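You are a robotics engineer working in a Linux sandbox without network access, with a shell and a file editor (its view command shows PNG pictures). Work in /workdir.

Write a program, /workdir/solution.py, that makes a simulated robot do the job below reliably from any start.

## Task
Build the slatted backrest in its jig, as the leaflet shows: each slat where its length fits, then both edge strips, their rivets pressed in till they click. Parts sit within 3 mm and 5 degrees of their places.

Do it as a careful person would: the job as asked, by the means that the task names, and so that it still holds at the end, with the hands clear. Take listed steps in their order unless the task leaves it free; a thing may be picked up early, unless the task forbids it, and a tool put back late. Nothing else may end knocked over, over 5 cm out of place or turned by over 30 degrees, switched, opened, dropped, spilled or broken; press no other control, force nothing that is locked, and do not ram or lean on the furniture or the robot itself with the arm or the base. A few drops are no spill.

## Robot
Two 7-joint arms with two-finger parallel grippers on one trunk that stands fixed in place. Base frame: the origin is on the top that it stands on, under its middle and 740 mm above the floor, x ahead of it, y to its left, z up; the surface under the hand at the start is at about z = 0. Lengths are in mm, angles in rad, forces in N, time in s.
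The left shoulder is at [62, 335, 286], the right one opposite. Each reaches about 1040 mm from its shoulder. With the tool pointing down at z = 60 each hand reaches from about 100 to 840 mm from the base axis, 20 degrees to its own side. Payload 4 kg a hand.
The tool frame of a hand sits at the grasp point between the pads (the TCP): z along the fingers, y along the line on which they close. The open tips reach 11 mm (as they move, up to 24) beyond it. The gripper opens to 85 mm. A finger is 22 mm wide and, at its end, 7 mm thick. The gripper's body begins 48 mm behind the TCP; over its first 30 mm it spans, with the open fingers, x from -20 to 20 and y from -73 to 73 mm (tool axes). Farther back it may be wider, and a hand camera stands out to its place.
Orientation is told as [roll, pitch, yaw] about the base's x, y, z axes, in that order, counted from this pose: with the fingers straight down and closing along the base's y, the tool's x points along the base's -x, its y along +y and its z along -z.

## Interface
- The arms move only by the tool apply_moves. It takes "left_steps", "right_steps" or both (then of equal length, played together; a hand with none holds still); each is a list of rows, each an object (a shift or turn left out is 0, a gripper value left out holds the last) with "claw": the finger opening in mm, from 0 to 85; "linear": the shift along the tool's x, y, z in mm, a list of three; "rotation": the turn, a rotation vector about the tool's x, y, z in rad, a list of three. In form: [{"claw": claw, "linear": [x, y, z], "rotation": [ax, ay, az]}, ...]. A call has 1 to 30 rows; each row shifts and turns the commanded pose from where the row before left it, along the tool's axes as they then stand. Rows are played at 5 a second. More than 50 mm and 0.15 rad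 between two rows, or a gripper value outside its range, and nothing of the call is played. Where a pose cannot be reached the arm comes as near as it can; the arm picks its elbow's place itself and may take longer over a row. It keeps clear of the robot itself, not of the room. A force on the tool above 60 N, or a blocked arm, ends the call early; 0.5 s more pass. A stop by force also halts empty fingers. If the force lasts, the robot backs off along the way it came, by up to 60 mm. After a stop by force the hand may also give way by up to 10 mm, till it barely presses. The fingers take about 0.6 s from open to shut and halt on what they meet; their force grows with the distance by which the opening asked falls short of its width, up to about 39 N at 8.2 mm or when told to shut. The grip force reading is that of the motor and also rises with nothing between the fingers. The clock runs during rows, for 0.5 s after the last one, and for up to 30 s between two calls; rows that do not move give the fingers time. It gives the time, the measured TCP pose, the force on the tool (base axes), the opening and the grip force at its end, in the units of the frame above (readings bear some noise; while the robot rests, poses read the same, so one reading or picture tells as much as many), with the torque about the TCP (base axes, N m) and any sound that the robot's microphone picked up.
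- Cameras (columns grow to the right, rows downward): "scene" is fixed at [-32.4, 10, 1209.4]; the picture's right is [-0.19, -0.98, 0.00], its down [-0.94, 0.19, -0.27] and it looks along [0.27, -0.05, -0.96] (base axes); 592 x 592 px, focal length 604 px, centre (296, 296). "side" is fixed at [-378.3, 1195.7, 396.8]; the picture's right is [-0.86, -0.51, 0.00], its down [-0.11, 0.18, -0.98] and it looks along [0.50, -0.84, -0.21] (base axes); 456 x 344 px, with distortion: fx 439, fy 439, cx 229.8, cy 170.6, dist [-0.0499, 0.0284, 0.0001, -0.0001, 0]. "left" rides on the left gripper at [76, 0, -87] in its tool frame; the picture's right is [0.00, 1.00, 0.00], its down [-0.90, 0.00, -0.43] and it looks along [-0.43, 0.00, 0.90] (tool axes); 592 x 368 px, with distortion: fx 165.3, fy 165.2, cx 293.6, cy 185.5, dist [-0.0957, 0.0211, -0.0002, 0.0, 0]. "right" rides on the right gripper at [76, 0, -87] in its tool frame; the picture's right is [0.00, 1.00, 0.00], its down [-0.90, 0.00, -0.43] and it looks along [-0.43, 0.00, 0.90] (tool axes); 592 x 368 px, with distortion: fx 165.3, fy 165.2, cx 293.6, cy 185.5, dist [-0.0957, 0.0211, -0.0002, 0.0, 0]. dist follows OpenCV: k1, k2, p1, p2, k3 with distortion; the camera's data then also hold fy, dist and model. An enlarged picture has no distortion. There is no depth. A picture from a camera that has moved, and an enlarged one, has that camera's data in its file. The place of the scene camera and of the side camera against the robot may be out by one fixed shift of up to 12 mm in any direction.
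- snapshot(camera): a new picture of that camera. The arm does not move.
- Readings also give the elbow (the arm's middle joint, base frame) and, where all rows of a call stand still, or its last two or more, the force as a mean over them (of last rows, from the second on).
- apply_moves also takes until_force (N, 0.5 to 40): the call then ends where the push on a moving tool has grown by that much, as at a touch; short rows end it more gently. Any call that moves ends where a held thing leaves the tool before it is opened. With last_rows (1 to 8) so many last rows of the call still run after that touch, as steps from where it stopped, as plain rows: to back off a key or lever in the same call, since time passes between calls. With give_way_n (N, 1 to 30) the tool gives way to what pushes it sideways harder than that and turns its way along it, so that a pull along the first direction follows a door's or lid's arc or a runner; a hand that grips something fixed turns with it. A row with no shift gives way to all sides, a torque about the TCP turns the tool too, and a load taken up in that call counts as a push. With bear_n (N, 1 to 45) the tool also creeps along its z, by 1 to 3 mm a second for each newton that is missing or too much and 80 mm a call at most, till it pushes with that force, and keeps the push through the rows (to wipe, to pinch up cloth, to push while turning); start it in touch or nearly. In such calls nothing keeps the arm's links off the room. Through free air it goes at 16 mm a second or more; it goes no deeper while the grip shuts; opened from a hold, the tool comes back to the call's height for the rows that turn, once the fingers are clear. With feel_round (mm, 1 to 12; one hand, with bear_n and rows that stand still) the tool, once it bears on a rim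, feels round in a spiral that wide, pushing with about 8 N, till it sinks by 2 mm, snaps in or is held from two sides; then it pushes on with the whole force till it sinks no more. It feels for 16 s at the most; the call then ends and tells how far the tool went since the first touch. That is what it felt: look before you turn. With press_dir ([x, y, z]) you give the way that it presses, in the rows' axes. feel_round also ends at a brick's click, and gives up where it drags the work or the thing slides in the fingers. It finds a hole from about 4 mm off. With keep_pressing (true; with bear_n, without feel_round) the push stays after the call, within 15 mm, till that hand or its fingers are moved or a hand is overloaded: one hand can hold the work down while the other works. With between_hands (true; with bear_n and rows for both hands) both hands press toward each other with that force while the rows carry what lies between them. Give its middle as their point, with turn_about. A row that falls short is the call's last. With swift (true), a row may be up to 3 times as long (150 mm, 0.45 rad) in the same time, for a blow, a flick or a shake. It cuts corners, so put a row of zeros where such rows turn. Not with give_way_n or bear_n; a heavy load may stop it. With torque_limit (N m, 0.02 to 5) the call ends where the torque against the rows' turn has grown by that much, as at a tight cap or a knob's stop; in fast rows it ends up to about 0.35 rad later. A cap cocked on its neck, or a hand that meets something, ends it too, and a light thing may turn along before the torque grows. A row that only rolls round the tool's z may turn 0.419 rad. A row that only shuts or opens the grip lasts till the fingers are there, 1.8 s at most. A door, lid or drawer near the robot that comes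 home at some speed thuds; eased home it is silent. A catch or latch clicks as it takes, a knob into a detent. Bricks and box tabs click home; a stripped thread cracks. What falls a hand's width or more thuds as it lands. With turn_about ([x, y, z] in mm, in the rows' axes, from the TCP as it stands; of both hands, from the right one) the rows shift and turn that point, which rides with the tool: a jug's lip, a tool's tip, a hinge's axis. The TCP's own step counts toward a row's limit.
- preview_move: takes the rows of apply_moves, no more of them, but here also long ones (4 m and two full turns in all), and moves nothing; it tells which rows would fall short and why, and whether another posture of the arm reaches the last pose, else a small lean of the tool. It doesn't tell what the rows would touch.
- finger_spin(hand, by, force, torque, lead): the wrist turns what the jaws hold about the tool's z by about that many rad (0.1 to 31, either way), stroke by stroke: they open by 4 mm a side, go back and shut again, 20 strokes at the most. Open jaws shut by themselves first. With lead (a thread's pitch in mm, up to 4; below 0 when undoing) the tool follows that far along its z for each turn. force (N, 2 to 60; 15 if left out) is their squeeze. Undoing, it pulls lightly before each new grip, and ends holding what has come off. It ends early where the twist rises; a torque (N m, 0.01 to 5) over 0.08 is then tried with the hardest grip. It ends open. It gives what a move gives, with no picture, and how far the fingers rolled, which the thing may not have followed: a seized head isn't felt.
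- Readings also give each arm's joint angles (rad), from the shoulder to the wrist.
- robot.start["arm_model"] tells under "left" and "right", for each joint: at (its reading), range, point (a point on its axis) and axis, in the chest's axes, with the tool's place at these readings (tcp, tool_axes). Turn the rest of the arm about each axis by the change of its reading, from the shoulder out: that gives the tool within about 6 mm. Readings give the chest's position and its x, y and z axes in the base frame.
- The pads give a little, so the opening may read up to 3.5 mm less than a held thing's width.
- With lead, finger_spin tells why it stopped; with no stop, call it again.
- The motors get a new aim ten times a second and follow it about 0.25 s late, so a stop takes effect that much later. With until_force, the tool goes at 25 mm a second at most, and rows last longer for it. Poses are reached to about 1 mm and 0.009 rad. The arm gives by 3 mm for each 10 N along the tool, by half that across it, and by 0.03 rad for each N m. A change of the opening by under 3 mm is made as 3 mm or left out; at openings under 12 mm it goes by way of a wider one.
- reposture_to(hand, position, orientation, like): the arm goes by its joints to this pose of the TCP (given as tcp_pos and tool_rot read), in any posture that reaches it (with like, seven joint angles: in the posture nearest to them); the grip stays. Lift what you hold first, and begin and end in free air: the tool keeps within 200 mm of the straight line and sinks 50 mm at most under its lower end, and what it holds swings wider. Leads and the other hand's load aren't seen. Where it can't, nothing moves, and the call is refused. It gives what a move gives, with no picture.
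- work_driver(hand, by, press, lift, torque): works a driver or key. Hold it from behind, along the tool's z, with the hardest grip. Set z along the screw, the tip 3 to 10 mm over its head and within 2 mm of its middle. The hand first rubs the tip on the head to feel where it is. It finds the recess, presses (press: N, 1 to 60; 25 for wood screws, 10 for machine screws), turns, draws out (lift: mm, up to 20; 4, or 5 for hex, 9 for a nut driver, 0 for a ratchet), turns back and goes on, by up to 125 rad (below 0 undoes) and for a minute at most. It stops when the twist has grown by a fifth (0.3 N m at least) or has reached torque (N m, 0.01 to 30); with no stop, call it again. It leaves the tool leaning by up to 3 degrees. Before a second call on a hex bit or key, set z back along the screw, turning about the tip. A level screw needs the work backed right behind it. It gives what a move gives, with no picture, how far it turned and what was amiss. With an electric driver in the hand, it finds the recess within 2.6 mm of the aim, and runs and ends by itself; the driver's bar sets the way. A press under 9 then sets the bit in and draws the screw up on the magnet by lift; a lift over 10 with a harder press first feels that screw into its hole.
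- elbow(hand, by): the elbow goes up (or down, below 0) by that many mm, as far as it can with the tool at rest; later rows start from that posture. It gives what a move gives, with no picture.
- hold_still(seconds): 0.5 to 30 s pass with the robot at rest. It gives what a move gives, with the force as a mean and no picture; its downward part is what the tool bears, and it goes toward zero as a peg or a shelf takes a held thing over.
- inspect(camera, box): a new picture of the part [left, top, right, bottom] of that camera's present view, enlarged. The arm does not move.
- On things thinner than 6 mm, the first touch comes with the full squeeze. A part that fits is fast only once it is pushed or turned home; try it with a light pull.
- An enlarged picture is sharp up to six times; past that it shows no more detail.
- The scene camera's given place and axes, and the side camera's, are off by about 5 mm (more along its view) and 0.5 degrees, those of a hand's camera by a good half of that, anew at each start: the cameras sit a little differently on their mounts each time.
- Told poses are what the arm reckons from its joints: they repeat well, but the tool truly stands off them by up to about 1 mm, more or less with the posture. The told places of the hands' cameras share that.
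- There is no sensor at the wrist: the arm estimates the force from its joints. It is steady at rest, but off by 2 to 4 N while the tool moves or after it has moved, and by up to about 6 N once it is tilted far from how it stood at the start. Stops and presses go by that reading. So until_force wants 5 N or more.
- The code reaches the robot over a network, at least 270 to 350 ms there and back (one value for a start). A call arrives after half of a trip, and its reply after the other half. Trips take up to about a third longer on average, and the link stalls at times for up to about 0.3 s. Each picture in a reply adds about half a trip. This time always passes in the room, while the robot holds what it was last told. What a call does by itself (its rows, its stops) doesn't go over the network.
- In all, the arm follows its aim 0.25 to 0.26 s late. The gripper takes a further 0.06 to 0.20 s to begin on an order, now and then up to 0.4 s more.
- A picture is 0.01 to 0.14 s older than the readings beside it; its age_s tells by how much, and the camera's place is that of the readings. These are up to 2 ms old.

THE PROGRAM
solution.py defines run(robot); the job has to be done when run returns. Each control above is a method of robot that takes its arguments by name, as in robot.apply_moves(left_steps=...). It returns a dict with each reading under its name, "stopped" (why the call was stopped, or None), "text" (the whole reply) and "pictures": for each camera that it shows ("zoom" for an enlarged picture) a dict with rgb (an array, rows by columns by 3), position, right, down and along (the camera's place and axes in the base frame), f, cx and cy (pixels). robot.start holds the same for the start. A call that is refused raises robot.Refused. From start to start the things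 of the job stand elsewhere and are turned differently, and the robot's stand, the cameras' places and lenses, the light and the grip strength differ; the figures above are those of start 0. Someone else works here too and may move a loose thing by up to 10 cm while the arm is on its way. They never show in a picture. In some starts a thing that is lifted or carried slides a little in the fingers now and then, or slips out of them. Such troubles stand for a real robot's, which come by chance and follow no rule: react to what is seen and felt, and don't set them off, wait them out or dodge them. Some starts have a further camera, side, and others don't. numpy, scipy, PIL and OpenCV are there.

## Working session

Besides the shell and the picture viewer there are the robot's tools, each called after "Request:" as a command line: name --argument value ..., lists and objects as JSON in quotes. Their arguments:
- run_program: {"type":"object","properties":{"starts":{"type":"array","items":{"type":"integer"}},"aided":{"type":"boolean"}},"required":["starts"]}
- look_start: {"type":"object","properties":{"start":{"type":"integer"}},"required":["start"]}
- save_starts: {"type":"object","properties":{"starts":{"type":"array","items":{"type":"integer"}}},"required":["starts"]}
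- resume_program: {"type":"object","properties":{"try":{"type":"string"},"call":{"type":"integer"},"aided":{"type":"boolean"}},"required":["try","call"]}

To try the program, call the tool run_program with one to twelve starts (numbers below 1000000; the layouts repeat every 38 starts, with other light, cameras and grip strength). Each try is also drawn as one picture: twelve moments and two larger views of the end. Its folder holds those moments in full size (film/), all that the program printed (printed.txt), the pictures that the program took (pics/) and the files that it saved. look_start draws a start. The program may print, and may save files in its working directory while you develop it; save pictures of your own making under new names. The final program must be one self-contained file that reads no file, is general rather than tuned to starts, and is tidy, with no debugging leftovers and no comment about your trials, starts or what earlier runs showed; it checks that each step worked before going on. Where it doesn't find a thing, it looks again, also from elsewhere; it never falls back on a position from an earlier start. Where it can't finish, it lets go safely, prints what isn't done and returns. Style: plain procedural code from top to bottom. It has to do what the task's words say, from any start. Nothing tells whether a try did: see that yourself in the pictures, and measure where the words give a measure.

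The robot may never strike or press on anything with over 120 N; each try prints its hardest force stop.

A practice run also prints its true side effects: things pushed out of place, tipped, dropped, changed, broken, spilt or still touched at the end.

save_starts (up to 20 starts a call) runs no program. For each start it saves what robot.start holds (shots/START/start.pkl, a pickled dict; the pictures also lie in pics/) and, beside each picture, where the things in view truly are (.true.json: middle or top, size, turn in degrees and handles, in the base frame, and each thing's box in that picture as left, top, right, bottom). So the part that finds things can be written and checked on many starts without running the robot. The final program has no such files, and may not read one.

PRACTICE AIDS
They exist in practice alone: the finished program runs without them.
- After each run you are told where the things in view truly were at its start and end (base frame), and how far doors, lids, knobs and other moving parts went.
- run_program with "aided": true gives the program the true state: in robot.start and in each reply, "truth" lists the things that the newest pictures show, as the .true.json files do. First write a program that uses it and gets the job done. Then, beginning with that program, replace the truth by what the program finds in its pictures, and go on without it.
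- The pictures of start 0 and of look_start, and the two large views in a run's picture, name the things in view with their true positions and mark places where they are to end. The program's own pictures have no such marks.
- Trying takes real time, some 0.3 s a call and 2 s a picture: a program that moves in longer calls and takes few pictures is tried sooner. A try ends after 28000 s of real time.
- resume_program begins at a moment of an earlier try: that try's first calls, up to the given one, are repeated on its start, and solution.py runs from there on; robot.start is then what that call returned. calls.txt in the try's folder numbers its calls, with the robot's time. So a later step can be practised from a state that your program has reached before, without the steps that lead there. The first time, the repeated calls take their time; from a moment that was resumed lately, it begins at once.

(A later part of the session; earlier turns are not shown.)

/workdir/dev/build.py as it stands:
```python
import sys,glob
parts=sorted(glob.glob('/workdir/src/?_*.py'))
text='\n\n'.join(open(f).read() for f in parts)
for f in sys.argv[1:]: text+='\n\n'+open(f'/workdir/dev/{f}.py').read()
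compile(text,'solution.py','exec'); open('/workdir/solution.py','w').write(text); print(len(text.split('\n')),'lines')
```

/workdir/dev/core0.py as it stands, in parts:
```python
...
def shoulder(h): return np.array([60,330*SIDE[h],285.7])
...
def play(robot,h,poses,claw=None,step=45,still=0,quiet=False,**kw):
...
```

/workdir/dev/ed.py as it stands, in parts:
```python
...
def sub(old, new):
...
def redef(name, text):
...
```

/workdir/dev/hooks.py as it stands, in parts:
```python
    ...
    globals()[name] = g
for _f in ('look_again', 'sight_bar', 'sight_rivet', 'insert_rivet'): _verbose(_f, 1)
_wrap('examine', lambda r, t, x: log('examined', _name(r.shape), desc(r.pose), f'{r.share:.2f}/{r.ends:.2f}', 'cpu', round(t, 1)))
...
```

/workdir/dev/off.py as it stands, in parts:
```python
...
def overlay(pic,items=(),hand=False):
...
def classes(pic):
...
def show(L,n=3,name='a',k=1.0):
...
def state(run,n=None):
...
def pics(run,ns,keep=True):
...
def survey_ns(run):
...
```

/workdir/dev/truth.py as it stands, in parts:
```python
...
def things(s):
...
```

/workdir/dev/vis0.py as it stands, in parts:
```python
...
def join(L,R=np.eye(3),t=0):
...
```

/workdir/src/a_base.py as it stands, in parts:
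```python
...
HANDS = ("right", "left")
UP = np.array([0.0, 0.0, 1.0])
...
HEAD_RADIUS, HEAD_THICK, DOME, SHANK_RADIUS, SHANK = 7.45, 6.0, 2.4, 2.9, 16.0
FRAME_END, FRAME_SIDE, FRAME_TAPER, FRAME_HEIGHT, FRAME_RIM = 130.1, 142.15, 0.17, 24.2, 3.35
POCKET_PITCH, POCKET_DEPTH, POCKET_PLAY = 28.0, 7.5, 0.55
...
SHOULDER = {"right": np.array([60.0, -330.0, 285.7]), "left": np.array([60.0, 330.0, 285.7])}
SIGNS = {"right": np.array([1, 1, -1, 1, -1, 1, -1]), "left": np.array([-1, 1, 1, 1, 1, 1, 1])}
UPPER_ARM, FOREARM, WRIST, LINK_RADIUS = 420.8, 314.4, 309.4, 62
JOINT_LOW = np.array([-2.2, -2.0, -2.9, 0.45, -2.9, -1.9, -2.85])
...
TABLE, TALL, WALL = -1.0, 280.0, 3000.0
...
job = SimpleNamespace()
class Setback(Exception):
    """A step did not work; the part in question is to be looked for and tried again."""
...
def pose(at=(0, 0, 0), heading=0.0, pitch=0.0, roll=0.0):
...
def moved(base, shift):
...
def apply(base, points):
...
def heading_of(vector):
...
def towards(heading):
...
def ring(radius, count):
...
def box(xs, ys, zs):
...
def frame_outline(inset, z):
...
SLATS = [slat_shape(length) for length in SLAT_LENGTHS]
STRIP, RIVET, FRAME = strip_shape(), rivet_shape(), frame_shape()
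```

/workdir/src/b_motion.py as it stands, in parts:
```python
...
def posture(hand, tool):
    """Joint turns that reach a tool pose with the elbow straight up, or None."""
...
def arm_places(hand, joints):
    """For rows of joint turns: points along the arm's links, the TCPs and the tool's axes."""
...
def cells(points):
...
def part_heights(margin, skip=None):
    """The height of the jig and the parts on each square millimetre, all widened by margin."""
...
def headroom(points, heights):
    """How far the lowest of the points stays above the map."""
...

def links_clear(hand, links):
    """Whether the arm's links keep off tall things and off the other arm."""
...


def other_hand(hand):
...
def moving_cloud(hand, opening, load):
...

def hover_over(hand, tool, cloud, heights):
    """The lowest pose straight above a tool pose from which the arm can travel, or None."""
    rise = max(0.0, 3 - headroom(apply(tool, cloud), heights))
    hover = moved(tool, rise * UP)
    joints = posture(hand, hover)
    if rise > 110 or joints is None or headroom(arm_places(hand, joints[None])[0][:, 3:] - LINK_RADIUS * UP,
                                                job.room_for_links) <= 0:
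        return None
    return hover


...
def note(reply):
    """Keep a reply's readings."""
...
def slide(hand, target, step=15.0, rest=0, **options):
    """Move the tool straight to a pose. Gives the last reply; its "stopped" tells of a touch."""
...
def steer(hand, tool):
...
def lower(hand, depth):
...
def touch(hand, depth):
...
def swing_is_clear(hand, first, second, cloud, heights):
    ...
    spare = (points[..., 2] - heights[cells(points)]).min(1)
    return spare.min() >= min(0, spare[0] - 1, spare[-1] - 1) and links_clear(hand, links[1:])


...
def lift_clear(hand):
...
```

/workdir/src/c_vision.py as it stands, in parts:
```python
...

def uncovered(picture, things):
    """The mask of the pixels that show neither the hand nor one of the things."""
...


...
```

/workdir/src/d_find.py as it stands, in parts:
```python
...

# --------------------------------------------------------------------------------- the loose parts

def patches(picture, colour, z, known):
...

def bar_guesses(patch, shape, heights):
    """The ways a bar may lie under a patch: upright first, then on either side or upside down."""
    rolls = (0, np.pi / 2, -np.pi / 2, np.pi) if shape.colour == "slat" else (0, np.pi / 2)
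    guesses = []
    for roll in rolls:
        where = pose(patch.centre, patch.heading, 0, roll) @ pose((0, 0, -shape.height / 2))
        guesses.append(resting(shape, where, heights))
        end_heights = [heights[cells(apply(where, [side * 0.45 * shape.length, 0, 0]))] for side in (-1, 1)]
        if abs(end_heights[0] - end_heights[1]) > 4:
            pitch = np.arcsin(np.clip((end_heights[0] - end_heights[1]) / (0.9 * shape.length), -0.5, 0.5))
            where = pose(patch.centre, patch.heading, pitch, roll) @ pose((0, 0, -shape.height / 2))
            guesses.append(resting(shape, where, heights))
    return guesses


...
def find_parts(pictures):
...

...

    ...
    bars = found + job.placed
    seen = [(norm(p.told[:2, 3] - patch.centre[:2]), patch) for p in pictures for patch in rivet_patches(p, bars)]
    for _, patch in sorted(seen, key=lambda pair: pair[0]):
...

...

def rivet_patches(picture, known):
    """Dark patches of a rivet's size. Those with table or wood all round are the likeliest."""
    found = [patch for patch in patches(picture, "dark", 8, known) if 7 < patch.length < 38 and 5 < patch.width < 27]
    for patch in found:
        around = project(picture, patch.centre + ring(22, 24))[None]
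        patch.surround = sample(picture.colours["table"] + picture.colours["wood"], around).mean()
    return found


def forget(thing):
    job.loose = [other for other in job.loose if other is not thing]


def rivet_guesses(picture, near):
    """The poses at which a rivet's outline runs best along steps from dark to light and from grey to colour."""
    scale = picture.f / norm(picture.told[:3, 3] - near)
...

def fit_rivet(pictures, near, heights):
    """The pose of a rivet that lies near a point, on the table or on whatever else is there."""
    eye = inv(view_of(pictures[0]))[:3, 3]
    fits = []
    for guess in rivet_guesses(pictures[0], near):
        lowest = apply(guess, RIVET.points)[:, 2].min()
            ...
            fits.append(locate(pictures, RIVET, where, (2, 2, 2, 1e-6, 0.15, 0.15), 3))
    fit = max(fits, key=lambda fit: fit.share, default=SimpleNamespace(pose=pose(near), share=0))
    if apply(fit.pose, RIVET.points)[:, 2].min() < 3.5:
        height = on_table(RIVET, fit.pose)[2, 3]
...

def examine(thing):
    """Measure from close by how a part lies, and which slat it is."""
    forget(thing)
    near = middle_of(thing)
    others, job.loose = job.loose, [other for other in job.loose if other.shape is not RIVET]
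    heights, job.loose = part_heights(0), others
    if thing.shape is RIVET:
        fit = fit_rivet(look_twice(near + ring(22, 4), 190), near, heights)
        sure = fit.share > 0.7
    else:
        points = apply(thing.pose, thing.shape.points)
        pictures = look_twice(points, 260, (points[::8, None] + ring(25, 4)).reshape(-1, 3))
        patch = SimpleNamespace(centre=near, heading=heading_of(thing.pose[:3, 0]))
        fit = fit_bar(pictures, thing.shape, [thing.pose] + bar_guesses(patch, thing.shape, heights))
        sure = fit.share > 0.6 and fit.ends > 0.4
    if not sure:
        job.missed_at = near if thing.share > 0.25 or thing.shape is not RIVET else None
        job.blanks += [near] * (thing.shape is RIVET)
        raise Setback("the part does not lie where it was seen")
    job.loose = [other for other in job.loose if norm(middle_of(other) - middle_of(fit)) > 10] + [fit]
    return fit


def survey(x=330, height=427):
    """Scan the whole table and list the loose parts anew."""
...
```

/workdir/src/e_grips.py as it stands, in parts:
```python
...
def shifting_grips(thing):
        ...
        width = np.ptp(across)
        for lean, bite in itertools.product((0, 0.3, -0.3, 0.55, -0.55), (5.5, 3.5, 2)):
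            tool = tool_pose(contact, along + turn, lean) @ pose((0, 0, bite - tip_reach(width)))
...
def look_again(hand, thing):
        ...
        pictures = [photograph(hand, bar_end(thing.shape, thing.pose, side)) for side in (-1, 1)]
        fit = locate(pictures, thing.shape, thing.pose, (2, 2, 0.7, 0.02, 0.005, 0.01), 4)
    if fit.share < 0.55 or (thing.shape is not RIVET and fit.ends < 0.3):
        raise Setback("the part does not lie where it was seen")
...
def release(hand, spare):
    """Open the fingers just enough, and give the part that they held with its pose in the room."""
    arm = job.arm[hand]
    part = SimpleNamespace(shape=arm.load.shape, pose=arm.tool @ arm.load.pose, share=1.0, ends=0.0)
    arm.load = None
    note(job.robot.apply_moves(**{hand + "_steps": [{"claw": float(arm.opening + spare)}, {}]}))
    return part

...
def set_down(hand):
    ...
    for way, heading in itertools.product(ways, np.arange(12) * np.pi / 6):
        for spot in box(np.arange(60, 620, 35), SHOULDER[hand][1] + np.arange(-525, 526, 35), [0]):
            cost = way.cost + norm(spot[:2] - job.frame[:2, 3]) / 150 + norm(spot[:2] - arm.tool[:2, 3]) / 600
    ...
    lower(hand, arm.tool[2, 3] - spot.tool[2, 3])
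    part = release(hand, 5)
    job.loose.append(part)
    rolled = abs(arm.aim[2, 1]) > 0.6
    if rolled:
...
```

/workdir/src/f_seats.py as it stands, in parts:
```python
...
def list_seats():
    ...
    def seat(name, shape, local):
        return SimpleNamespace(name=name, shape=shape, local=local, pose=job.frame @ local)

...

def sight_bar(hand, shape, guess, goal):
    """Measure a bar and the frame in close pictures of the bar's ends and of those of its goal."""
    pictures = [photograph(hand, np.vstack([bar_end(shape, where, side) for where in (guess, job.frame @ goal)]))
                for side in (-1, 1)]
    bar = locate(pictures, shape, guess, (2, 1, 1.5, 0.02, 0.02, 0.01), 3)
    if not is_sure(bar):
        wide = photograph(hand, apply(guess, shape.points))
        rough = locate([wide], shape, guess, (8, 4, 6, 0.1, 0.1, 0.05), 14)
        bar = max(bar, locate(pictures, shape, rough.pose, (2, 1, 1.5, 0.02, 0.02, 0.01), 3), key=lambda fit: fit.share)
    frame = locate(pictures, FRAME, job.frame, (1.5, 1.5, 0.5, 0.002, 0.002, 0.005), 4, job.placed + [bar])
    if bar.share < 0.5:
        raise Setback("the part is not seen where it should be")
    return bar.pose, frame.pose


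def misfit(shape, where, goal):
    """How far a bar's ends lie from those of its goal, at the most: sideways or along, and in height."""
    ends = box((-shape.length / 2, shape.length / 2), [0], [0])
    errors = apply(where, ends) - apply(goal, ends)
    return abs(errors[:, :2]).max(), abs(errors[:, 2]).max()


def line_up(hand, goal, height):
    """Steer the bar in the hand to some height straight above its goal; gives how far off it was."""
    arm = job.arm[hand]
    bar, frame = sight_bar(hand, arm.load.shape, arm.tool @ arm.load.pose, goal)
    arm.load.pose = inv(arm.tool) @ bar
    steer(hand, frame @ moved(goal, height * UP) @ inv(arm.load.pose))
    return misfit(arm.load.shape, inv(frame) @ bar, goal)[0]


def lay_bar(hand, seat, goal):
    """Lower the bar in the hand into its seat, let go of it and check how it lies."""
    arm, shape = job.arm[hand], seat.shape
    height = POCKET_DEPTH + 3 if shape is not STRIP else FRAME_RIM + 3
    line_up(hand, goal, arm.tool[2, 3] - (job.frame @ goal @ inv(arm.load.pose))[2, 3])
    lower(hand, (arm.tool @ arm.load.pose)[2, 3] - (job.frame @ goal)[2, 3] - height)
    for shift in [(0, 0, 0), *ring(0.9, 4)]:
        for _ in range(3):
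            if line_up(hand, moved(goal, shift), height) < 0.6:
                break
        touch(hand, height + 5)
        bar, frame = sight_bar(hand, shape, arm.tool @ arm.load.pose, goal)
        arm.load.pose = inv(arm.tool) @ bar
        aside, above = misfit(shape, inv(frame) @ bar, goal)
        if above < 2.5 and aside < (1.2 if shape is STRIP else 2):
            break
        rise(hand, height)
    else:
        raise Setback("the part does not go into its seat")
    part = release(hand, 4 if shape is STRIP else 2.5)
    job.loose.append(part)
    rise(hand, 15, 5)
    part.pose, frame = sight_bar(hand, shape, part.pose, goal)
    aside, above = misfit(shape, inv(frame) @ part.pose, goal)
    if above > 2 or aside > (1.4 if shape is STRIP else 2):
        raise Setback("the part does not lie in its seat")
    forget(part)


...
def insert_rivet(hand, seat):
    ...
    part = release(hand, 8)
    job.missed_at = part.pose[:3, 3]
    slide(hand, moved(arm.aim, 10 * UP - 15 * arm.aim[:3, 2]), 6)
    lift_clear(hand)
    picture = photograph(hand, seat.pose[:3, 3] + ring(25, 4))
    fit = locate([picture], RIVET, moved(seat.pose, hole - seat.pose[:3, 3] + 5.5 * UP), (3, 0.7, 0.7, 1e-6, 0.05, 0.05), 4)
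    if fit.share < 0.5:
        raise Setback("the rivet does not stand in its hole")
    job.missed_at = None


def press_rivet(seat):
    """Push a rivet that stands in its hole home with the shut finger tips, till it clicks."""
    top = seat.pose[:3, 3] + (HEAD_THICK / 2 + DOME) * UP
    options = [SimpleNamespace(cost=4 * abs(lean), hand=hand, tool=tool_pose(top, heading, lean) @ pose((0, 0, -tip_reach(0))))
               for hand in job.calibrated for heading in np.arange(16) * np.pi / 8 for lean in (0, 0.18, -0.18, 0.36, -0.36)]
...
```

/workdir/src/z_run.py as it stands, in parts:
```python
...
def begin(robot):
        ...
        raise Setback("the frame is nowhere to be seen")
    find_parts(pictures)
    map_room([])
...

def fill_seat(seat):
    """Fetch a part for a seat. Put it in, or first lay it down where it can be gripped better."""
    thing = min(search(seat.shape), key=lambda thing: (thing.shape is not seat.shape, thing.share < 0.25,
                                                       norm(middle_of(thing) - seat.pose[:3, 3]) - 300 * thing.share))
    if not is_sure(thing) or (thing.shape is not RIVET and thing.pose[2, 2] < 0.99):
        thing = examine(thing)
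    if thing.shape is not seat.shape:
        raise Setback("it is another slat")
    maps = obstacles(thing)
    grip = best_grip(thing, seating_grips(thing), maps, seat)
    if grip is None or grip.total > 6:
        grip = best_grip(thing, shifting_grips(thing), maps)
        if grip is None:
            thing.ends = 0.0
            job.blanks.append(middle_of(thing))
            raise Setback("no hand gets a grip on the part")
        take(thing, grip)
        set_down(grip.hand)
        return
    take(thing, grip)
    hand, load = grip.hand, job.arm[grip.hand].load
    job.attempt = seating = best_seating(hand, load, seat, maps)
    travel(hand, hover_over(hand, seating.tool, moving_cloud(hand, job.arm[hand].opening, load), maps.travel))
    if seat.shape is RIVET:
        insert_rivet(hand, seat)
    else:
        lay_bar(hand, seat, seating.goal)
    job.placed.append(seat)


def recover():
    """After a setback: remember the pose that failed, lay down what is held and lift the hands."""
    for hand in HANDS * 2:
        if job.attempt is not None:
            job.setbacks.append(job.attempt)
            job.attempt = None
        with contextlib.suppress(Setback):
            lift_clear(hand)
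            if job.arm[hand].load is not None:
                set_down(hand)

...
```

```bash
cd /workdir && cat > /tmp/e.py <<'EOF'
exec(open('/workdir/dev/ed.py').read())
# ---- planner
redef('links_clear','''
def link_room(hand, links):
    """For each posture, by how much the arm's links keep off tall things and off the other arm's shoulder."""
    links = links[:, 3:]
    above = links[..., 2] - LINK_RADIUS - job.room_for_links[cells(links)]
    aside = norm((links - SHOULDER[other_hand(hand)])[..., :2], axis=2) - ARM_GAP
    return np.minimum(above, aside).min(1)


def links_clear(hand, links):
    """Whether the links keep off tall things and off the other arm, or at least get no nearer than at first."""
    other = other_hand(hand)
    theirs, tcp, _ = arm_places(other, job.arm[other].joints[None])
    gaps = norm(links[:, :, None] - np.vstack([theirs[0], tcp]), axis=3).min((1, 2)) - ARM_GAP
    return all(room.min() > min(0, room[0] - 3) for room in (gaps, link_room(hand, links)))
''')
sub('UPPER_ARM, FOREARM, WRIST, LINK_RADIUS = 420.8, 314.4, 309.4, 62','UPPER_ARM, FOREARM, WRIST, LINK_RADIUS, ARM_GAP = 420.8, 314.4, 309.4, 62, 165')
sub('links_clear(hand, links[1:])','links_clear(hand, links)')
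redef('hover_over','''
def hover_over(hand, tool, cloud, heights):
    """The lowest pose straight above a tool pose from which the arm can travel, or None."""
    rise = max(0.0, 3 - headroom(apply(tool, cloud), heights))
    hover = moved(tool, rise * UP)
    postures = [posture(hand, tool), posture(hand, hover)]
    if rise > 110 or any(joints is None for joints in postures):
        return None
    return hover if link_room(hand, arm_places(hand, np.array(postures))[0]).min() > 25 else None
''')
# ---- vision
sub('''def uncovered(picture, things):''','''def same_colour(shape, things):
    return [thing for thing in things if thing.shape.colour == shape.colour]


def uncovered(picture, things):''')
sub('''# --------------------------------------------------------------------------------- the loose parts
''','''def sight_frame(pictures, hidden_by):
    """Measure the frame anew, as it has some play. Shadows look much like its lips, so several places are tried."""
    fits = []
    for shift in sorted(1.3 * box(range(-3, 4), range(-3, 4), [0]), key=norm)[:37]:
        fits.append(locate(pictures, FRAME, moved(job.frame, shift), (1, 1, 0.5, 0.002, 0.002, 0.004), 1.2, hidden_by))
        if fits[-1].share > 0.88:
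            break
    fit = max(fits, key=lambda fit: fit.share)
    if fit.share < 0.6:
        return job.frame
    job.frame = pose([*fit.pose[:2, 3], job.frame[2, 3]], heading_of(fit.pose[:3, 0]))
    for seat in job.placed:
        seat.pose = job.frame @ seat.local
    return fit.pose


# --------------------------------------------------------------------------------- the loose parts
''')
redef('patches','''
def patches(picture, mask, z, thinnest):
    """The whole patches of a mask that are thick enough, each as points at the height z."""
    scale = picture.f / (picture.told[2, 3] - z)
    labels, _ = ndimage.label(cv2.morphologyEx(mask, cv2.MORPH_OPEN, disc(max(1, thinnest / 2 * scale))))
    cut = set(labels[cv2.erode(picture.open, disc(2)) == 0])
    found = []
    for label in set(np.flatnonzero(np.bincount(labels.ravel()) > 35 * scale ** 2)) - cut - {0}:
        points = ground_points(picture, np.argwhere(labels == label)[:, ::-1], z)
        centre, sides, angle = cv2.minAreaRect(points[:, :2].astype(np.float32))
        if job.room[cells(np.array(centre))] < WALL:
            found.append(SimpleNamespace(points=points, centre=np.r_[centre, z], length=max(sides), width=min(sides),
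                                         heading=np.radians(angle + 90 * (sides[1] > sides[0]))))
    return found


def bands(points):
    """The straight bands of a bar's size among points, one to a square millimetre."""
    found, left = [], np.ones(len(points), bool)
    flanks = np.r_[np.ones(5), np.zeros(25), np.ones(5)]
    while left.sum() > 700 and len(found) < 5:
        matches = []
        for heading in np.radians(np.arange(0, 180, 1.5)):
            across = np.round(points @ towards(heading + np.pi / 2)).astype(int)
            lines = across - across.min() + 20
            fresh, whole = (np.bincount(some, minlength=lines.max() + 21) for some in (lines[left], lines))
            score = np.convolve(fresh, np.ones(19), "same") - np.convolve(whole, flanks, "same")
            matches.append((score.max(), heading, score.argmax() + across.min() - 20))
        score, heading, offset = max(matches)
        aside = abs(points @ towards(heading + np.pi / 2) - offset)
        along = np.sort(points[aside < 6] @ towards(heading))
        along = max(np.split(along, np.flatnonzero(np.diff(along) > 70) + 1), key=len)
        if score < 500 or not len(along):
            break
        left &= aside > 13
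        centre = offset * towards(heading + np.pi / 2) + (along[0] + along[-1]) / 2 * towards(heading) + points[0, 2] * UP
        found.append(SimpleNamespace(centre=centre, heading=heading, length=np.ptp(along)))
    return [band for band in found if 140 < band.length < 340]


def bar_patches(picture, shape, z):
    """Where bars like a shape may lie: patches of the right size, and bands where bars lie across others."""
    mask = (picture.colours[shape.colour] > 0.5) & uncovered(picture, same_colour(shape, job.placed))
    found, rest = [], [np.zeros((0, 3))]
    for patch in patches(picture, mask, z, 2):
        if 190 < patch.length < 340 and 6 < patch.width < 50:
            found.append(patch)
        if not (215 < patch.length < 300 and patch.width < 36):
            rest.append(patch.points[job.room[cells(patch.points)] < 0])
    scale = picture.f / (picture.told[2, 3] - z)
    spots = np.vstack(rest)[:, None] + box(*[(np.arange(1 + int(1 / scale)) - int(1 / scale) / 2)] * 2, [0])
    return found + bands(np.unique(np.round(spots.reshape(-1, 3)), axis=0))
''')
redef('bar_guesses','''
def bar_guesses(patch, shape, heights):
    """The ways a bar may rest under a patch: upright first, then on either side or upside down."""
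    guesses = []
    for roll in (0, np.pi / 2, -np.pi / 2, np.pi) if shape.colour == "slat" else (0, np.pi / 2):
        for pitches in (np.arange(0, 0.3, 0.01), np.arange(0, -0.3, -0.01)):
            tilted = [pose(patch.centre, patch.heading, pitch, roll) @ pose((0, 0, -shape.height / 2)) for pitch in pitches]
            lowest = min((resting(shape, where, heights) for where in tilted), key=lambda where: where[2, 3])
            if not guesses or abs(lowest - guesses[-1]).max() > 1e-6:
                guesses.append(lowest)
    return guesses
''')
redef('fit_bar','''
def fit_bar(pictures, shape, guesses, others):
    """The best fit of a bar among the guesses; for a slat this also settles which one it is."""
    fits, others = [], same_colour(shape, others)
    for guess in guesses:
        give = 0.05 if shape.colour == "slat" else 1e-6
        fit = locate(pictures, shape, guess, (6, 4, 4, 0.05, 0.05, 0.05, give), 10, others)
        if shape.colour == "slat":
            length = shape.length * fit.stretch
            fit = locate(pictures, slat_of_length(length), fit.pose, (1, 1, 1, 0.02, 0.01, 0.01), 1.5, others)
        fits.append(fit)
        if is_sure(fit):
            break
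    fit = max(fits, key=lambda fit: fit.share + 0.3 * fit.ends)
    heading, pitch, roll = Rotation.from_matrix(fit.pose[:3, :3]).as_euler("ZYX")
    if abs(pitch) < 0.03 and abs(np.sin(2 * roll)) < 0.25 and apply(fit.pose, fit.shape.points)[:, 2].min() < 5:
        fit.pose = on_table(fit.shape, pose(fit.pose[:3, 3], heading, 0, round(2 * roll / np.pi) * np.pi / 2))
    return fit
''')
redef('find_parts','''
def lies_at(thing, centre, heading):
    """Whether a part lies about at a place and, if it is a bar, along a heading."""
    own = heading_of(thing.pose[:3, 0])
    along, aside, _ = abs((centre - middle_of(thing)) @ pose(heading=own)[:3, :3])
    return along < 8 + 0.3 * thing.shape.length and aside < 13 and (thing.shape is RIVET or abs(np.sin(heading - own)) < 0.1)


def is_among(thing, things):
    return any(lies_at(other, middle_of(thing), heading_of(thing.pose[:3, 0])) for other in same_colour(thing.shape, things))


def heights_with(things):
    """The heights of the jig, the parts in their seats and the bars among some things."""
    known, job.loose = job.loose, [thing for thing in things if thing.shape is not RIVET]
    heights, job.loose = part_heights(0), known
    return heights


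def nearest_first(pictures, find):
    """What is found in each of the pictures, in the order of the distance from its camera."""
    seen = [(norm(picture.told[:2, 3] - patch.centre[:2]), patch) for picture in pictures for patch in find(picture)]
    return [patch for _, patch in sorted(seen, key=lambda pair: pair[0])]


def find_parts(pictures):
    """Add the loose parts that the pictures show to the known ones, in place of their older selves."""
    found, older = [], job.loose
    for kind, z in ((SLATS[0], 15), (STRIP, 8)):
        for patch in nearest_first(pictures, lambda picture: bar_patches(picture, kind, z)):
            if not any(lies_at(thing, patch.centre, patch.heading) for thing in same_colour(kind, found) if is_sure(thing)):
                shape = STRIP if kind is STRIP else slat_of_length(patch.length)
                others = [thing for thing in found + older if is_sure(thing) and not lies_at(thing, patch.centre, patch.heading)]
                fit = fit_bar(nearest_pictures(pictures, patch.centre), shape,
                              bar_guesses(patch, shape, heights_with(others)), others + job.placed)
                found += [fit] * int(fit.share > 0.5)
    heights = heights_with(found)
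    for patch in nearest_first(pictures, lambda picture: rivet_patches(picture, found + same_colour(RIVET, job.placed))):
        guess = resting(RIVET, pose(patch.centre - 5 * towards(patch.heading), patch.heading), heights)
        found.append(SimpleNamespace(shape=RIVET, pose=guess, share=0.5 * patch.surround, ends=0.0))
    job.loose = []
    for thing in sorted(found + older, key=lambda thing: not is_sure(thing)):
        twin = thing.shape.colour == "slat" and is_sure(thing) and any(other.shape is thing.shape for other in job.loose)
        if not twin and not is_among(thing, job.loose + job.placed):
            job.loose.append(thing)
''')
redef('rivet_patches','''
def rivet_patches(picture, known):
    """Dark patches of a rivet's size that have table, wood or the backrest all round them."""
    scale = picture.f / (picture.told[2, 3] - 8)
    bars = [silhouette(picture, thing.shape.pieces, thing.pose) for thing in job.placed if thing.shape is not RIVET]
    frame = silhouette(picture, [np.vstack(FRAME.rails)] if bars else FRAME.rails, job.frame, 1 + 2 * scale)
    mask = 1 - frame + frame * cv2.erode(np.max([0 * frame] + bars, 0), disc(2 * scale))
    mask &= (picture.colours["dark"] > 0.5) & uncovered(picture, known)
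    found = patches(picture, cv2.morphologyEx(mask, cv2.MORPH_CLOSE, disc(max(1, scale))), 8, 4.8)
    backdrop = np.maximum(picture.colours["table"] + picture.colours["wood"], 0.7 * (frame | (1 - uncovered(picture, known))))
    for patch in found:
        patch.surround = sample(backdrop.astype(np.float32), project(picture, patch.centre + ring(22, 24))[None]).mean()
    return [patch for patch in found if 7 < patch.length < 38 and 5 < patch.width < 27 and patch.surround > 0.55
            and job.room[cells(patch.centre)] < TALL]
''')
sub('''def fit_rivet(pictures, near, heights):
    """The pose of a rivet that lies near a point, on the table or on whatever else is there."""
    eye = inv(view_of(pictures[0]))[:3, 3]
    fits = []
    for guess in rivet_guesses(pictures[0], near):''','''def fit_rivet(pictures, thing, heights):
    """The pose of a rivet that lies near its known place, on the table or on whatever else is there."""
    eye = inv(view_of(pictures[0]))[:3, 3]
    fits = [locate(pictures, RIVET, thing.pose, (2, 2, 2, 1e-6, 0.15, 0.15), 4)]
    for guess in rivet_guesses(pictures[0], middle_of(thing)):''')
sub('''    fit = max(fits, key=lambda fit: fit.share, default=SimpleNamespace(pose=pose(near), share=0))
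''','''    fit = max(fits, key=lambda fit: fit.share)
''')
redef('examine','''
def examine(thing):
    """Measure from close by how a part lies, and which slat it is."""
    forget(thing)
    near, others = middle_of(thing), [other for other in job.loose if is_sure(other)]
    if thing.shape is RIVET:
        fit = fit_rivet(look_twice(near + ring(22, 4), 190), thing, heights_with(others))
        sure = fit.share > 0.7
    else:
        points = apply(thing.pose, thing.shape.points)
        pictures = look_twice(points, 260, (points[::8, None] + ring(25, 4)).reshape(-1, 3))
        patch = SimpleNamespace(centre=near, heading=heading_of(thing.pose[:3, 0]))
        fit = fit_bar(pictures, thing.shape, [thing.pose] + bar_guesses(patch, thing.shape, heights_with(others)),
                      others + job.placed)
        sure = fit.share > 0.6 and fit.ends > 0.4
        if norm((near - job.frame[:3, 3])[:2]) < 150:
            sight_frame(pictures, job.placed + [fit])
    if not sure:
        job.missed_at = near
        job.blanks += [near] * (thing.shape is RIVET)
        raise Setback("the part does not lie where it was seen")
    job.loose = [other for other in job.loose if not is_among(other, [fit])] + [fit]
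    return fit
''')
sub('''        fit = locate(pictures, thing.shape, thing.pose, (2, 2, 0.7, 0.02, 0.005, 0.01), 4)
''','''        fit = locate(pictures, thing.shape, thing.pose, (2, 2, 0.7, 0.02, 0.005, 0.01), 4,
                     same_colour(thing.shape, job.placed + job.loose))
''')
sub('(0, 0.3, -0.3, 0.55, -0.55), (5.5, 3.5, 2))','(0, 0.3, -0.3, 0.55, -0.55), (5.5, 3.5, 2, 0.8))')
sub('box(np.arange(60, 620, 35)','box(np.arange(130, 620, 35)')
# ---- seats
redef('sight_bar','''
def sight_bar(hand, shape, guess, goal):
    """Measure a bar and the frame in close pictures of the bar's ends and of those of its goal."""
    pictures = [photograph(hand, np.vstack([bar_end(shape, where, side) for where in (guess, job.frame @ goal)]))
                for side in (-1, 1)]
    roll = 0.02 if job.arm[hand].load is None else 0.002  # A part may slide between the pads, but not roll.
    bar = locate(pictures, shape, guess, (2, 1, 1.5, roll, 0.02, 0.01), 3)
    if not is_sure(bar):
        wide = photograph(hand, apply(guess, shape.points))
        rough = locate([wide], shape, guess, (8, 2, 4, roll, 0.1, 0.02), 14)
        bar = max(bar, locate(pictures, shape, rough.pose, (2, 1, 1.5, roll, 0.02, 0.01), 3),
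                  key=lambda fit: fit.share + 0.3 * fit.ends)
    if bar.share < 0.5:
        raise Setback("the part is not seen where it should be")
    return bar.pose, sight_frame(pictures, job.placed + [bar])
''')
redef('misfit','''
def misfit(shape, where, goal):
    """How far a bar's ends lie from those of its goal, at the most: sideways or along, and above them."""
    ends = box((-shape.length / 2, shape.length / 2), [0], [0])
    errors = apply(where, ends) - apply(goal, ends[::int(np.sign(where[:3, 0] @ goal[:3, 0]) or 1)])
    return abs(errors[:, :2]).max(), errors[:, 2].max()


def is_seated(seat, where):
    """Whether a part with some pose in the frame lies in a seat; a rivet may still stand proud."""
    if seat.shape is RIVET:
        offset = (where - seat.local)[:3, 3]
        return norm(offset[:2]) < 4 and offset[2] < 11 and where[2, 0] < -0.93
    aside, above = misfit(seat.shape, where, seat.local)
    return where[2, 2] > 0.99 and above < 2.5 and aside < (1.4 if seat.shape is STRIP else 2.2)
''')
redef('line_up','''
def line_up(hand, goal):
    """Steer the bar in the hand straight above its goal; gives how far off it was, and its height above it."""
    arm = job.arm[hand]
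    bar, frame = sight_bar(hand, arm.load.shape, arm.tool @ arm.load.pose, goal)
    arm.load.pose, height = inv(arm.tool) @ bar, (inv(frame) @ bar - goal)[2, 3]
    steer(hand, frame @ moved(goal, height * UP) @ inv(arm.load.pose))
    return misfit(arm.load.shape, inv(frame) @ bar, goal)[0], height
''')
redef('lay_bar','''
def lay_bar(hand, seat, goal):
    """Lower the bar in the hand into its seat, let go of it and check how it lies."""
    arm, shape = job.arm[hand], seat.shape
    _, height = line_up(hand, goal)
    lower(hand, height - (FRAME_RIM if shape is STRIP else POCKET_DEPTH) - 3)
    for shift in [(0, 0, 0), (0, 0, 0), *ring(0.9, 4)]:
        for _ in range(3):
            aside, height = line_up(hand, moved(goal, shift))
            if aside < 1.2:
                break
        above = arm.aim
        touch(hand, height + 5)
        bar, frame = sight_bar(hand, shape, arm.tool @ arm.load.pose, goal)
        arm.load.pose = inv(arm.tool) @ bar
        if is_seated(seat, inv(frame) @ bar):
            break
        slide(hand, moved(above, max(0, arm.aim[2, 3] + 4 - above[2, 3]) * UP))
    else:
        job.missed_at = seat.pose[:3, 3]
        raise Setback("the part does not go into its seat")
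    part = release(hand, 4 if shape is STRIP else 2.5)
    rise(hand, 15, 5)
    part.pose, frame = sight_bar(hand, shape, part.pose, goal)
    if not is_seated(seat, inv(frame) @ part.pose):
        raise Setback("the part does not lie in its seat")
    forget(part)
''')
sub('''    """Open the fingers just enough, and give the part that they held with its pose in the room."""''',
    '''    """Open the fingers just enough; gives the part that they held, which counts as a loose one again."""''')
sub('''    arm.load = None
    note(job.robot.apply_moves(**{hand + "_steps": [{"claw": float(arm.opening + spare)}, {}]}))''',
'''    arm.load = None
    job.loose.append(part)
    note(job.robot.apply_moves(**{hand + "_steps": [{"claw": float(arm.opening + spare)}, {}]}))''')
sub('''    part = release(hand, 5)
    job.loose.append(part)
''','''    part = release(hand, 5)
''')
sub('''    job.missed_at = part.pose[:3, 3]
    slide(hand, moved(arm.aim, 10 * UP - 15 * arm.aim[:3, 2]), 6)
    lift_clear(hand)
    picture = photograph(hand, seat.pose[:3, 3] + ring(25, 4))
    fit = locate([picture], RIVET, moved(seat.pose, hole - seat.pose[:3, 3] + 5.5 * UP), (3, 0.7, 0.7, 1e-6, 0.05, 0.05), 4)
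    if fit.share < 0.5:
        raise Setback("the rivet does not stand in its hole")
    job.missed_at = None
''','''    part.pose = pose(hole + 5.5 * UP, 0, np.pi / 2)
    slide(hand, moved(arm.aim, 10 * UP - 15 * arm.aim[:3, 2]), 6)
    lift_clear(hand)
    if locate([photograph(hand, hole + ring(25, 4))], RIVET, part.pose, (3, 0.7, 0.7, 1e-6, 0.05, 0.05), 4).share < 0.6:
        raise Setback("the rivet does not stand in its hole")
    forget(part)
''')
t=open('/workdir/src/z_run.py').read()
t=t[:t.index('def fill_seat')]+'''def fill_seat(seat):
    """Fetch a part for a seat. Put it in, or first lay it down where it can be gripped better."""
    seat.pose = job.frame @ seat.local
    thing = min(search(seat.shape), key=lambda thing: (thing.shape is not seat.shape,
                                                       norm(middle_of(thing) - seat.pose[:3, 3]) - 300 * thing.share))
    on_frame = norm((middle_of(thing) - job.frame[:3, 3])[:2]) < 150
    if not is_sure(thing) or (thing.shape is not RIVET and (thing.pose[2, 2] < 0.99 or on_frame)):
        thing = examine(thing)
    if thing.shape is not seat.shape:
        raise Setback("it is another slat")
    if is_seated(seat, inv(job.frame) @ thing.pose):
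        forget(thing)
        job.placed.append(seat)
        return
    maps = obstacles(thing)
    grip = best_grip(thing, seating_grips(thing), maps, seat)
    if grip is None or grip.total > 6:
        grip = best_grip(thing, shifting_grips(thing), maps)
        if grip is None:
            thing.ends = 0.0
            job.blanks.append(middle_of(thing))
            raise Setback("no hand gets a grip on the part")
        take(thing, grip)
        set_down(grip.hand)
        return
    take(thing, grip)
    hand, load = grip.hand, job.arm[grip.hand].load
    job.attempt = seating = best_seating(hand, load, seat, maps)
    travel(hand, hover_over(hand, seating.tool, moving_cloud(hand, load.shape.width, load), maps.travel))
    if seat.shape is RIVET:
        insert_rivet(hand, seat)
    else:
        lay_bar(hand, seat, seating.goal)
    seat.pose = job.frame @ seat.local
    job.placed.append(seat)


def review(seats):
    """Look over bars that were put in their seats; those that are seen there no longer count as missing."""
    pictures = look_twice(apply(job.frame, ring(60, 4)), 300, apply(job.frame, frame_outline(-10, 0)))
    frame = sight_frame(pictures, job.placed)
    for seat in seats:
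        fit = locate(pictures, seat.shape, frame @ seat.local, (2, 2, 2, 0.02, 0.01, 0.01), 3)
        if fit.share < 0.5 or misfit(seat.shape, inv(frame) @ fit.pose, seat.local) > (2.5, 0):
            job.placed = [other for other in job.placed if other is not seat]
            job.missed_at = seat.pose[:3, 3]


def recover():
    """After a setback: remember the pose that failed, lay down what is held and lift the hands."""
    for hand in HANDS * 3:
        if job.attempt is not None:
            job.setbacks.append(job.attempt)
            job.attempt = None
        with contextlib.suppress(Setback):
            lift_clear(hand)
            if job.arm[hand].load is not None:
                set_down(hand)


def work_through(seats, is_done, step):
    """Repeat a step on the first seat that is not done, with a limited number of tries for each."""
    for seat in seats:
        trouble = "the part could not be gripped well"
        for _ in range(18):
            if is_done(seat):
                break
            job.attempt = None
            try:
                step(seat)
            except Setback as setback:
                trouble = setback
                recover()
        if not is_done(seat):
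            raise Setback(f"{seat.name}: {trouble}")


def is_filled(seat):
    return any(thing is seat for thing in job.placed)


def lay_all(seats):
    """Put bars in their seats, and go on only once they are all seen to lie there."""
    for _ in range(3):
        work_through(seats, is_filled, fill_seat)
        with contextlib.suppress(Setback):
            review(seats)
        if all(map(is_filled, seats)):
            return
    raise Setback("the parts do not stay in their seats")


def stand_clear(hand):
    """Lay down on the spot what the hand may still hold, and raise it well above the work."""
    arm = job.arm[hand]
    with contextlib.suppress(Setback):
        if arm.load is not None:
            lower(hand, arm.tool[2, 3])
            release(hand, 8)
    lift_clear(hand)
    if arm.tool[2, 3] < 200:
        rise(hand, 80)


def run(robot):
    slats = strips = rivets = []
    try:
        begin(robot)
        slats, strips, rivets = list_seats()
        lay_all(slats)
        lay_all(strips)
        work_through(rivets, is_filled, fill_seat)
        work_through(rivets, lambda seat: seat.clicked, press_rivet)
        print("The backrest is built.")
    except (Setback, robot.Refused) as setback:
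        undone = [seat.name for seat in slats + strips if not is_filled(seat)] + [seat.name for seat in rivets if not seat.clicked]
        print(f"The backrest is not finished ({setback}). Not done: {', '.join(undone) or 'all of it'}.")
    for hand in HANDS:
        stand_clear(hand)
'''
open('/workdir/src/z_run.py','w').write(t)
sub('local=local, pose=job.frame @ local)','local=local, pose=job.frame @ local, clicked=False)')
sub('''    top = seat.pose[:3, 3] + (HEAD_THICK / 2 + DOME) * UP''','''    top = seat.pose[:3, 3] + (HEAD_THICK / 2 + DOME) * UP ''')
sub('''DOME) * UP \n''','''DOME) * UP\n''')
sub('''        if fit.share < 0.5 or misfit(seat.shape, inv(frame) @ fit.pose, seat.local) > (2.5, 0):''',
'''        aside, above = misfit(seat.shape, inv(frame) @ fit.pose, seat.local)
        if fit.share < 0.5 or aside > 2.5 or above > 4:''')
EOF
python /tmp/e.py && python dev/build.py hooks && cat dev/t3.py | head -40
```

```text
1899 lines
exec(open('/workdir/dev/off.py').read())
L=[];M=[]
for run in sys.argv[1:]:
    s=int(run.split('start')[1]); state(run); P=pics(run,survey_ns(run)); job.loose=[]; find_parts(P); map_room([]); T=truth(s)
    out=[]
    for x in job.loose:
        c=middle_of(x); nm={'slat':'back slat','strip':'edge strip','dark':'push rivet'}[x.shape.colour]
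        t=min((t for t in T if t['name']==nm),key=lambda t:norm(t['centre'][:2]-c[:2])); e=c-t['centre']
        if x.shape is RIVET: out.append(f'r{norm(e[:2]):.0f}' if norm(e[:2])<15 else f'GHOST{c[:2].round()}')
        else: out.append(f"{name_of(x.shape)[-1]}({norm(e[:2]):.0f},{e[2]:.1f} {x.share:.2f}/{x.ends:.2f}{' UP?' if x.pose[2,2]<0.9 else ''}{' LEN' if abs(max(t['size'])-x.shape.length)>4 else ''})")
    print(run,' '.join(out))
    for t in T:
        if t['name']=='push rivet':
            p=nearest_pictures(P,np.array(t['centre']))[0]; u,v=project(p,np.array(t['centre'])).astype(int)
            mask=rivet_mask(p) if 'rivet_mask' in globals() else p.colours['dark']>0.5
            f=lambda im:cv2.resize(np.pad(im,((24,24),(24,24),(0,0)))[v:v+48,u:u+48],None,fx=3,fy=3,interpolation=cv2.INTER_NEAREST)
            L.append(np.vstack([f(p.rgb.astype(np.uint8)),f(np.where(mask[...,None]>0,np.uint8([255,0,255]),classes(p)//2))]))
    M.append(cv2.cvtColor(np.clip(np.maximum(height_map(0),0)[::4,::4]**0.5*12,0,255).astype(np.uint8).T[::-1,::-1],cv2.COLOR_GRAY2RGB))
show(L,12); show(M,3,'b')
```

```bash
cd /workdir && ls -d runs/*/ | tr '\n' ' '; R=$(for d in runs/*/; do [ -n "$(ls $d/state*.pkl 2>/dev/null)" ] && grep -q '  part' $d/log.txt && basename $d; done); echo; echo $R; time python dev/t3.py $R 2>&1 | cut -c1-330
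```

```text
runs/003_start27/ runs/004_start0/ runs/005_start0/ runs/006_start14/ runs/007_start14/ runs/008_start14/ runs/009_start14/ runs/010_start0/ runs/010_start14/ runs/010_start2/ runs/010_start3/ runs/011_start14/ runs/012_start14/ runs/013_start14/ runs/014_start14/ runs/015_start14/ runs/016_start14/ runs/017_start0/ runs/017_start27/ runs/018_start1/ runs/018_start13/ runs/018_start14/ runs/018_start2/ runs/018_start3/ runs/018_start35/ runs/019_start0/ runs/019_start2/ runs/020_start0/ runs/021_start0/ runs/021_start14/ runs/021_start2/ 
017_start0 017_start27 018_start1 018_start13 018_start14 018_start2 018_start3 018_start35 019_start0 019_start2 021_start0 021_start14 021_start2
017_start0 2(1,-0.2 0.84/0.97) 5(1,-0.2 0.84/0.97) 6(2,-0.2 0.78/0.95) 1(2,-0.2 0.80/0.97) 4(1,-0.2 0.91/0.97) 3(2,-0.2 0.93/0.98) 0(1,-0.2 0.98/1.00) p(2,0.3 0.80/1.00) p(1,0.3 1.00/1.00) r3 r2 r4 r4 GHOST[240. 688.]
017_start27 3(1,-0.2 0.79/0.97) 6(2,-0.2 0.85/0.97) 4(2,-0.2 0.78/0.97) 1(2,-0.2 0.89/0.97) 5(1,-0.2 0.98/0.98) 2(1,-0.2 0.95/0.98) p(0,-3.0 1.00/1.00) p(1,0.3 0.87/1.00) 0(1,0.1 0.69/0.97 UP?) GHOST[ 349. -743.] r9 GHOST[454. 255.] GHOST[192. 574.] GHOST[178. 278.] r4 GHOST[190. 262.] GHOST[ 212. -215.] r6 GHOST[188. 243.] GHOS
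018_start1 3(1,-0.2 0.78/0.96) 0(1,-0.2 0.98/0.87) 2(1,-0.2 0.79/0.97) 4(1,-0.2 0.78/0.97) 6(1,-0.2 0.90/0.98) 1(1,-0.2 0.82/0.97) 5(0,-0.2 0.99/0.98) p(1,0.3 0.81/0.97) p(0,-0.4 1.00/1.00) r3 r4 r6 r4
018_start13 6(1,-0.2 0.95/0.96) 3(1,-0.2 0.78/0.97) 5(1,-0.2 0.78/0.96) 0(1,-0.2 0.96/0.97) 2(0,-0.2 0.79/0.97) 1(1,-0.2 0.80/0.97) 4(0,-0.2 0.78/0.97) p(1,0.3 0.80/0.82) p(1,0.3 0.88/1.00) r2 r7 r3 r3
018_start14 5(0,-0.2 0.80/0.96) 0(1,-0.2 0.95/0.97) 2(0,-0.2 0.78/0.97) 1(3,-0.2 0.81/0.95) 4(1,-0.2 0.83/0.98) 3(2,-0.2 0.78/0.96) 6(3,-0.2 0.94/0.95) p(1,0.3 0.87/0.79) p(1,0.3 0.75/1.00) r9 r2 r4 r5
018_start2 6(1,-0.2 0.89/0.96) 3(2,-0.2 0.78/0.97) 2(7,-0.2 1.00/1.00) 4(1,-0.2 0.79/0.97) 0(7,-0.2 0.91/0.93) 1(2,-0.2 0.81/0.98) 5(7,-0.2 0.82/0.98) p(1,0.3 0.95/1.00) p(7,0.3 1.00/1.00) GHOST[ 312. -172.] GHOST[ 363. -163.] GHOST[ 281. -177.] r10 r5 r8 r10
018_start3 6(1,-0.2 0.78/0.97) 5(1,-0.2 0.80/0.97) 3(1,-0.2 0.78/0.97) 2(1,-0.2 0.79/0.97) 0(1,-0.2 0.92/0.97) 1(2,-0.2 0.82/0.95) 4(0,-0.2 0.78/0.97) p(1,0.3 0.96/1.00) p(2,0.3 1.00/1.00) r2 r5 r5 r2
018_start35 5(1,-0.2 0.91/0.98) 6(0,-0.2 0.78/0.95) 0(1,-0.2 0.96/0.97) 1(1,-0.2 0.85/0.97) 2(0,-0.2 0.89/1.00) 4(1,-0.2 0.83/0.97) p(1,0.3 0.86/1.00) p(1,0.3 0.98/1.00) 3(1,-0.2 0.65/1.00) r5 r1 r6 r6
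019_start0 5(1,-0.2 0.78/0.95) 6(1,-0.2 0.78/0.97) 3(1,-0.2 0.79/0.97) 0(1,-0.2 0.87/0.97) 2(1,-0.2 0.80/0.97) 4(1,-0.2 0.79/0.97) 1(2,-0.2 0.81/0.97) p(1,0.3 0.80/1.00) p(1,0.3 1.00/1.00) r4 r5 r6 r5
019_start2 5(1,-0.2 0.86/0.96) 6(1,-0.2 0.85/0.98) 3(2,-0.2 0.78/0.95) 4(1,-0.2 0.80/0.97) 2(2,-0.2 1.00/1.00) 0(1,-0.2 0.89/0.97) 1(2,-0.2 0.80/0.95) p(1,0.3 0.93/1.00) p(1,0.3 1.00/1.00) GHOST[ 331. -141.] GHOST[ 364. -137.] GHOST[ 393. -132.] GHOST[334. 111.] r8 GHOST[364. 106.] GHOST[388. 102.] GHOST[ 421. -127.] GHOST[421. 
021_start0 5(1,-0.2 0.78/0.96) 6(1,-0.2 0.78/0.97) 3(1,-0.2 0.78/0.97) 0(1,-0.2 0.86/0.97) 2(1,-0.2 0.81/0.97) 4(1,-0.2 0.81/0.98) 1(2,-0.2 0.80/0.95) p(1,0.3 0.80/1.00) p(1,0.3 1.00/1.00) r4 r3 r3 r6
021_start14 5(0,-0.2 0.80/0.95) 0(1,-0.2 0.93/0.97) 2(0,-0.2 0.78/0.97) 1(3,-0.2 0.81/0.97) 4(2,-0.2 0.79/0.97) 3(2,-0.2 0.78/0.96) 6(3,-0.2 0.96/0.95) p(1,0.3 0.89/0.79) p(1,0.3 0.79/1.00) GHOST[ 331. -139.] GHOST[ 306. -144.] GHOST[ 360. -134.] GHOST[ 277. -149.] GHOST[ 389. -129.] GHOST[335. 112.] GHOST[360. 107.] GHOST[306. 
021_start2 5(2,-0.2 0.87/0.96) 6(2,-0.2 0.87/0.98) 3(2,-0.2 0.78/0.95) 4(2,-0.2 0.83/0.97) 2(2,-0.2 1.00/1.00) 0(1,-0.2 0.89/0.97) 1(2,-0.2 0.80/0.97) p(1,0.3 0.95/1.00) p(1,0.3 1.00/1.00) GHOST[ 393. -132.] r4 GHOST[389. 102.] GHOST[ 422. -126.] GHOST[417.  97.] GHOST[ 450. -121.] GHOST[446.  93.] r6 r7 r6
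real	0m26.510s
user	0m26.408s
sys	0m0.254s
```

```bash
cd /workdir && sed -i 's/job.loose=\[\]; find_parts/job.loose=[]; job.placed=[]; find_parts/' dev/t3.py && python dev/t3.py 017_start0 017_start27 019_start2 021_start14 021_start2 | sed 's/[0-9p]([^)]*) //g' | cut -c1-400; cat > dev/t9.py <<'EOF'
exec(open('/workdir/dev/off.py').read())
run='017_start27'; state(run); ns=survey_ns(run); P=pics(run,ns); job.loose=[]; job.placed=[]; find_parts(P); print(job.calibrated,[(p.n,p.hand) for p in P])
L=[]
for p in P[-6:]:
    L+=[overlay(p,[(x.shape,x.pose) for x in job.loose])]
L+=[classes(p) for p in P[-3:]]
show(L,3)
EOF
python dev/t9.py
```

```text
017_start0 r3 r2 r4 r4 GHOST[240. 688.]
017_start27 GHOST[ 349. -743.] r9 GHOST[454. 255.] GHOST[192. 574.] GHOST[178. 278.] r4 GHOST[190. 262.] GHOST[ 212. -215.] r6 GHOST[188. 243.] GHOST[181. 340.]
019_start2 r8 r6 r7 r5
021_start14 r9 r2 r2 r6
021_start2 r4 r6 r7 r6
{'right'} [(2, 'right'), (3, 'right'), (4, 'right'), (5, 'right'), (6, 'right'), (7, 'right'), (8, 'left'), (9, 'left'), (10, 'left'), (11, 'left'), (12, 'right'), (13, 'right'), (14, 'right')]
```

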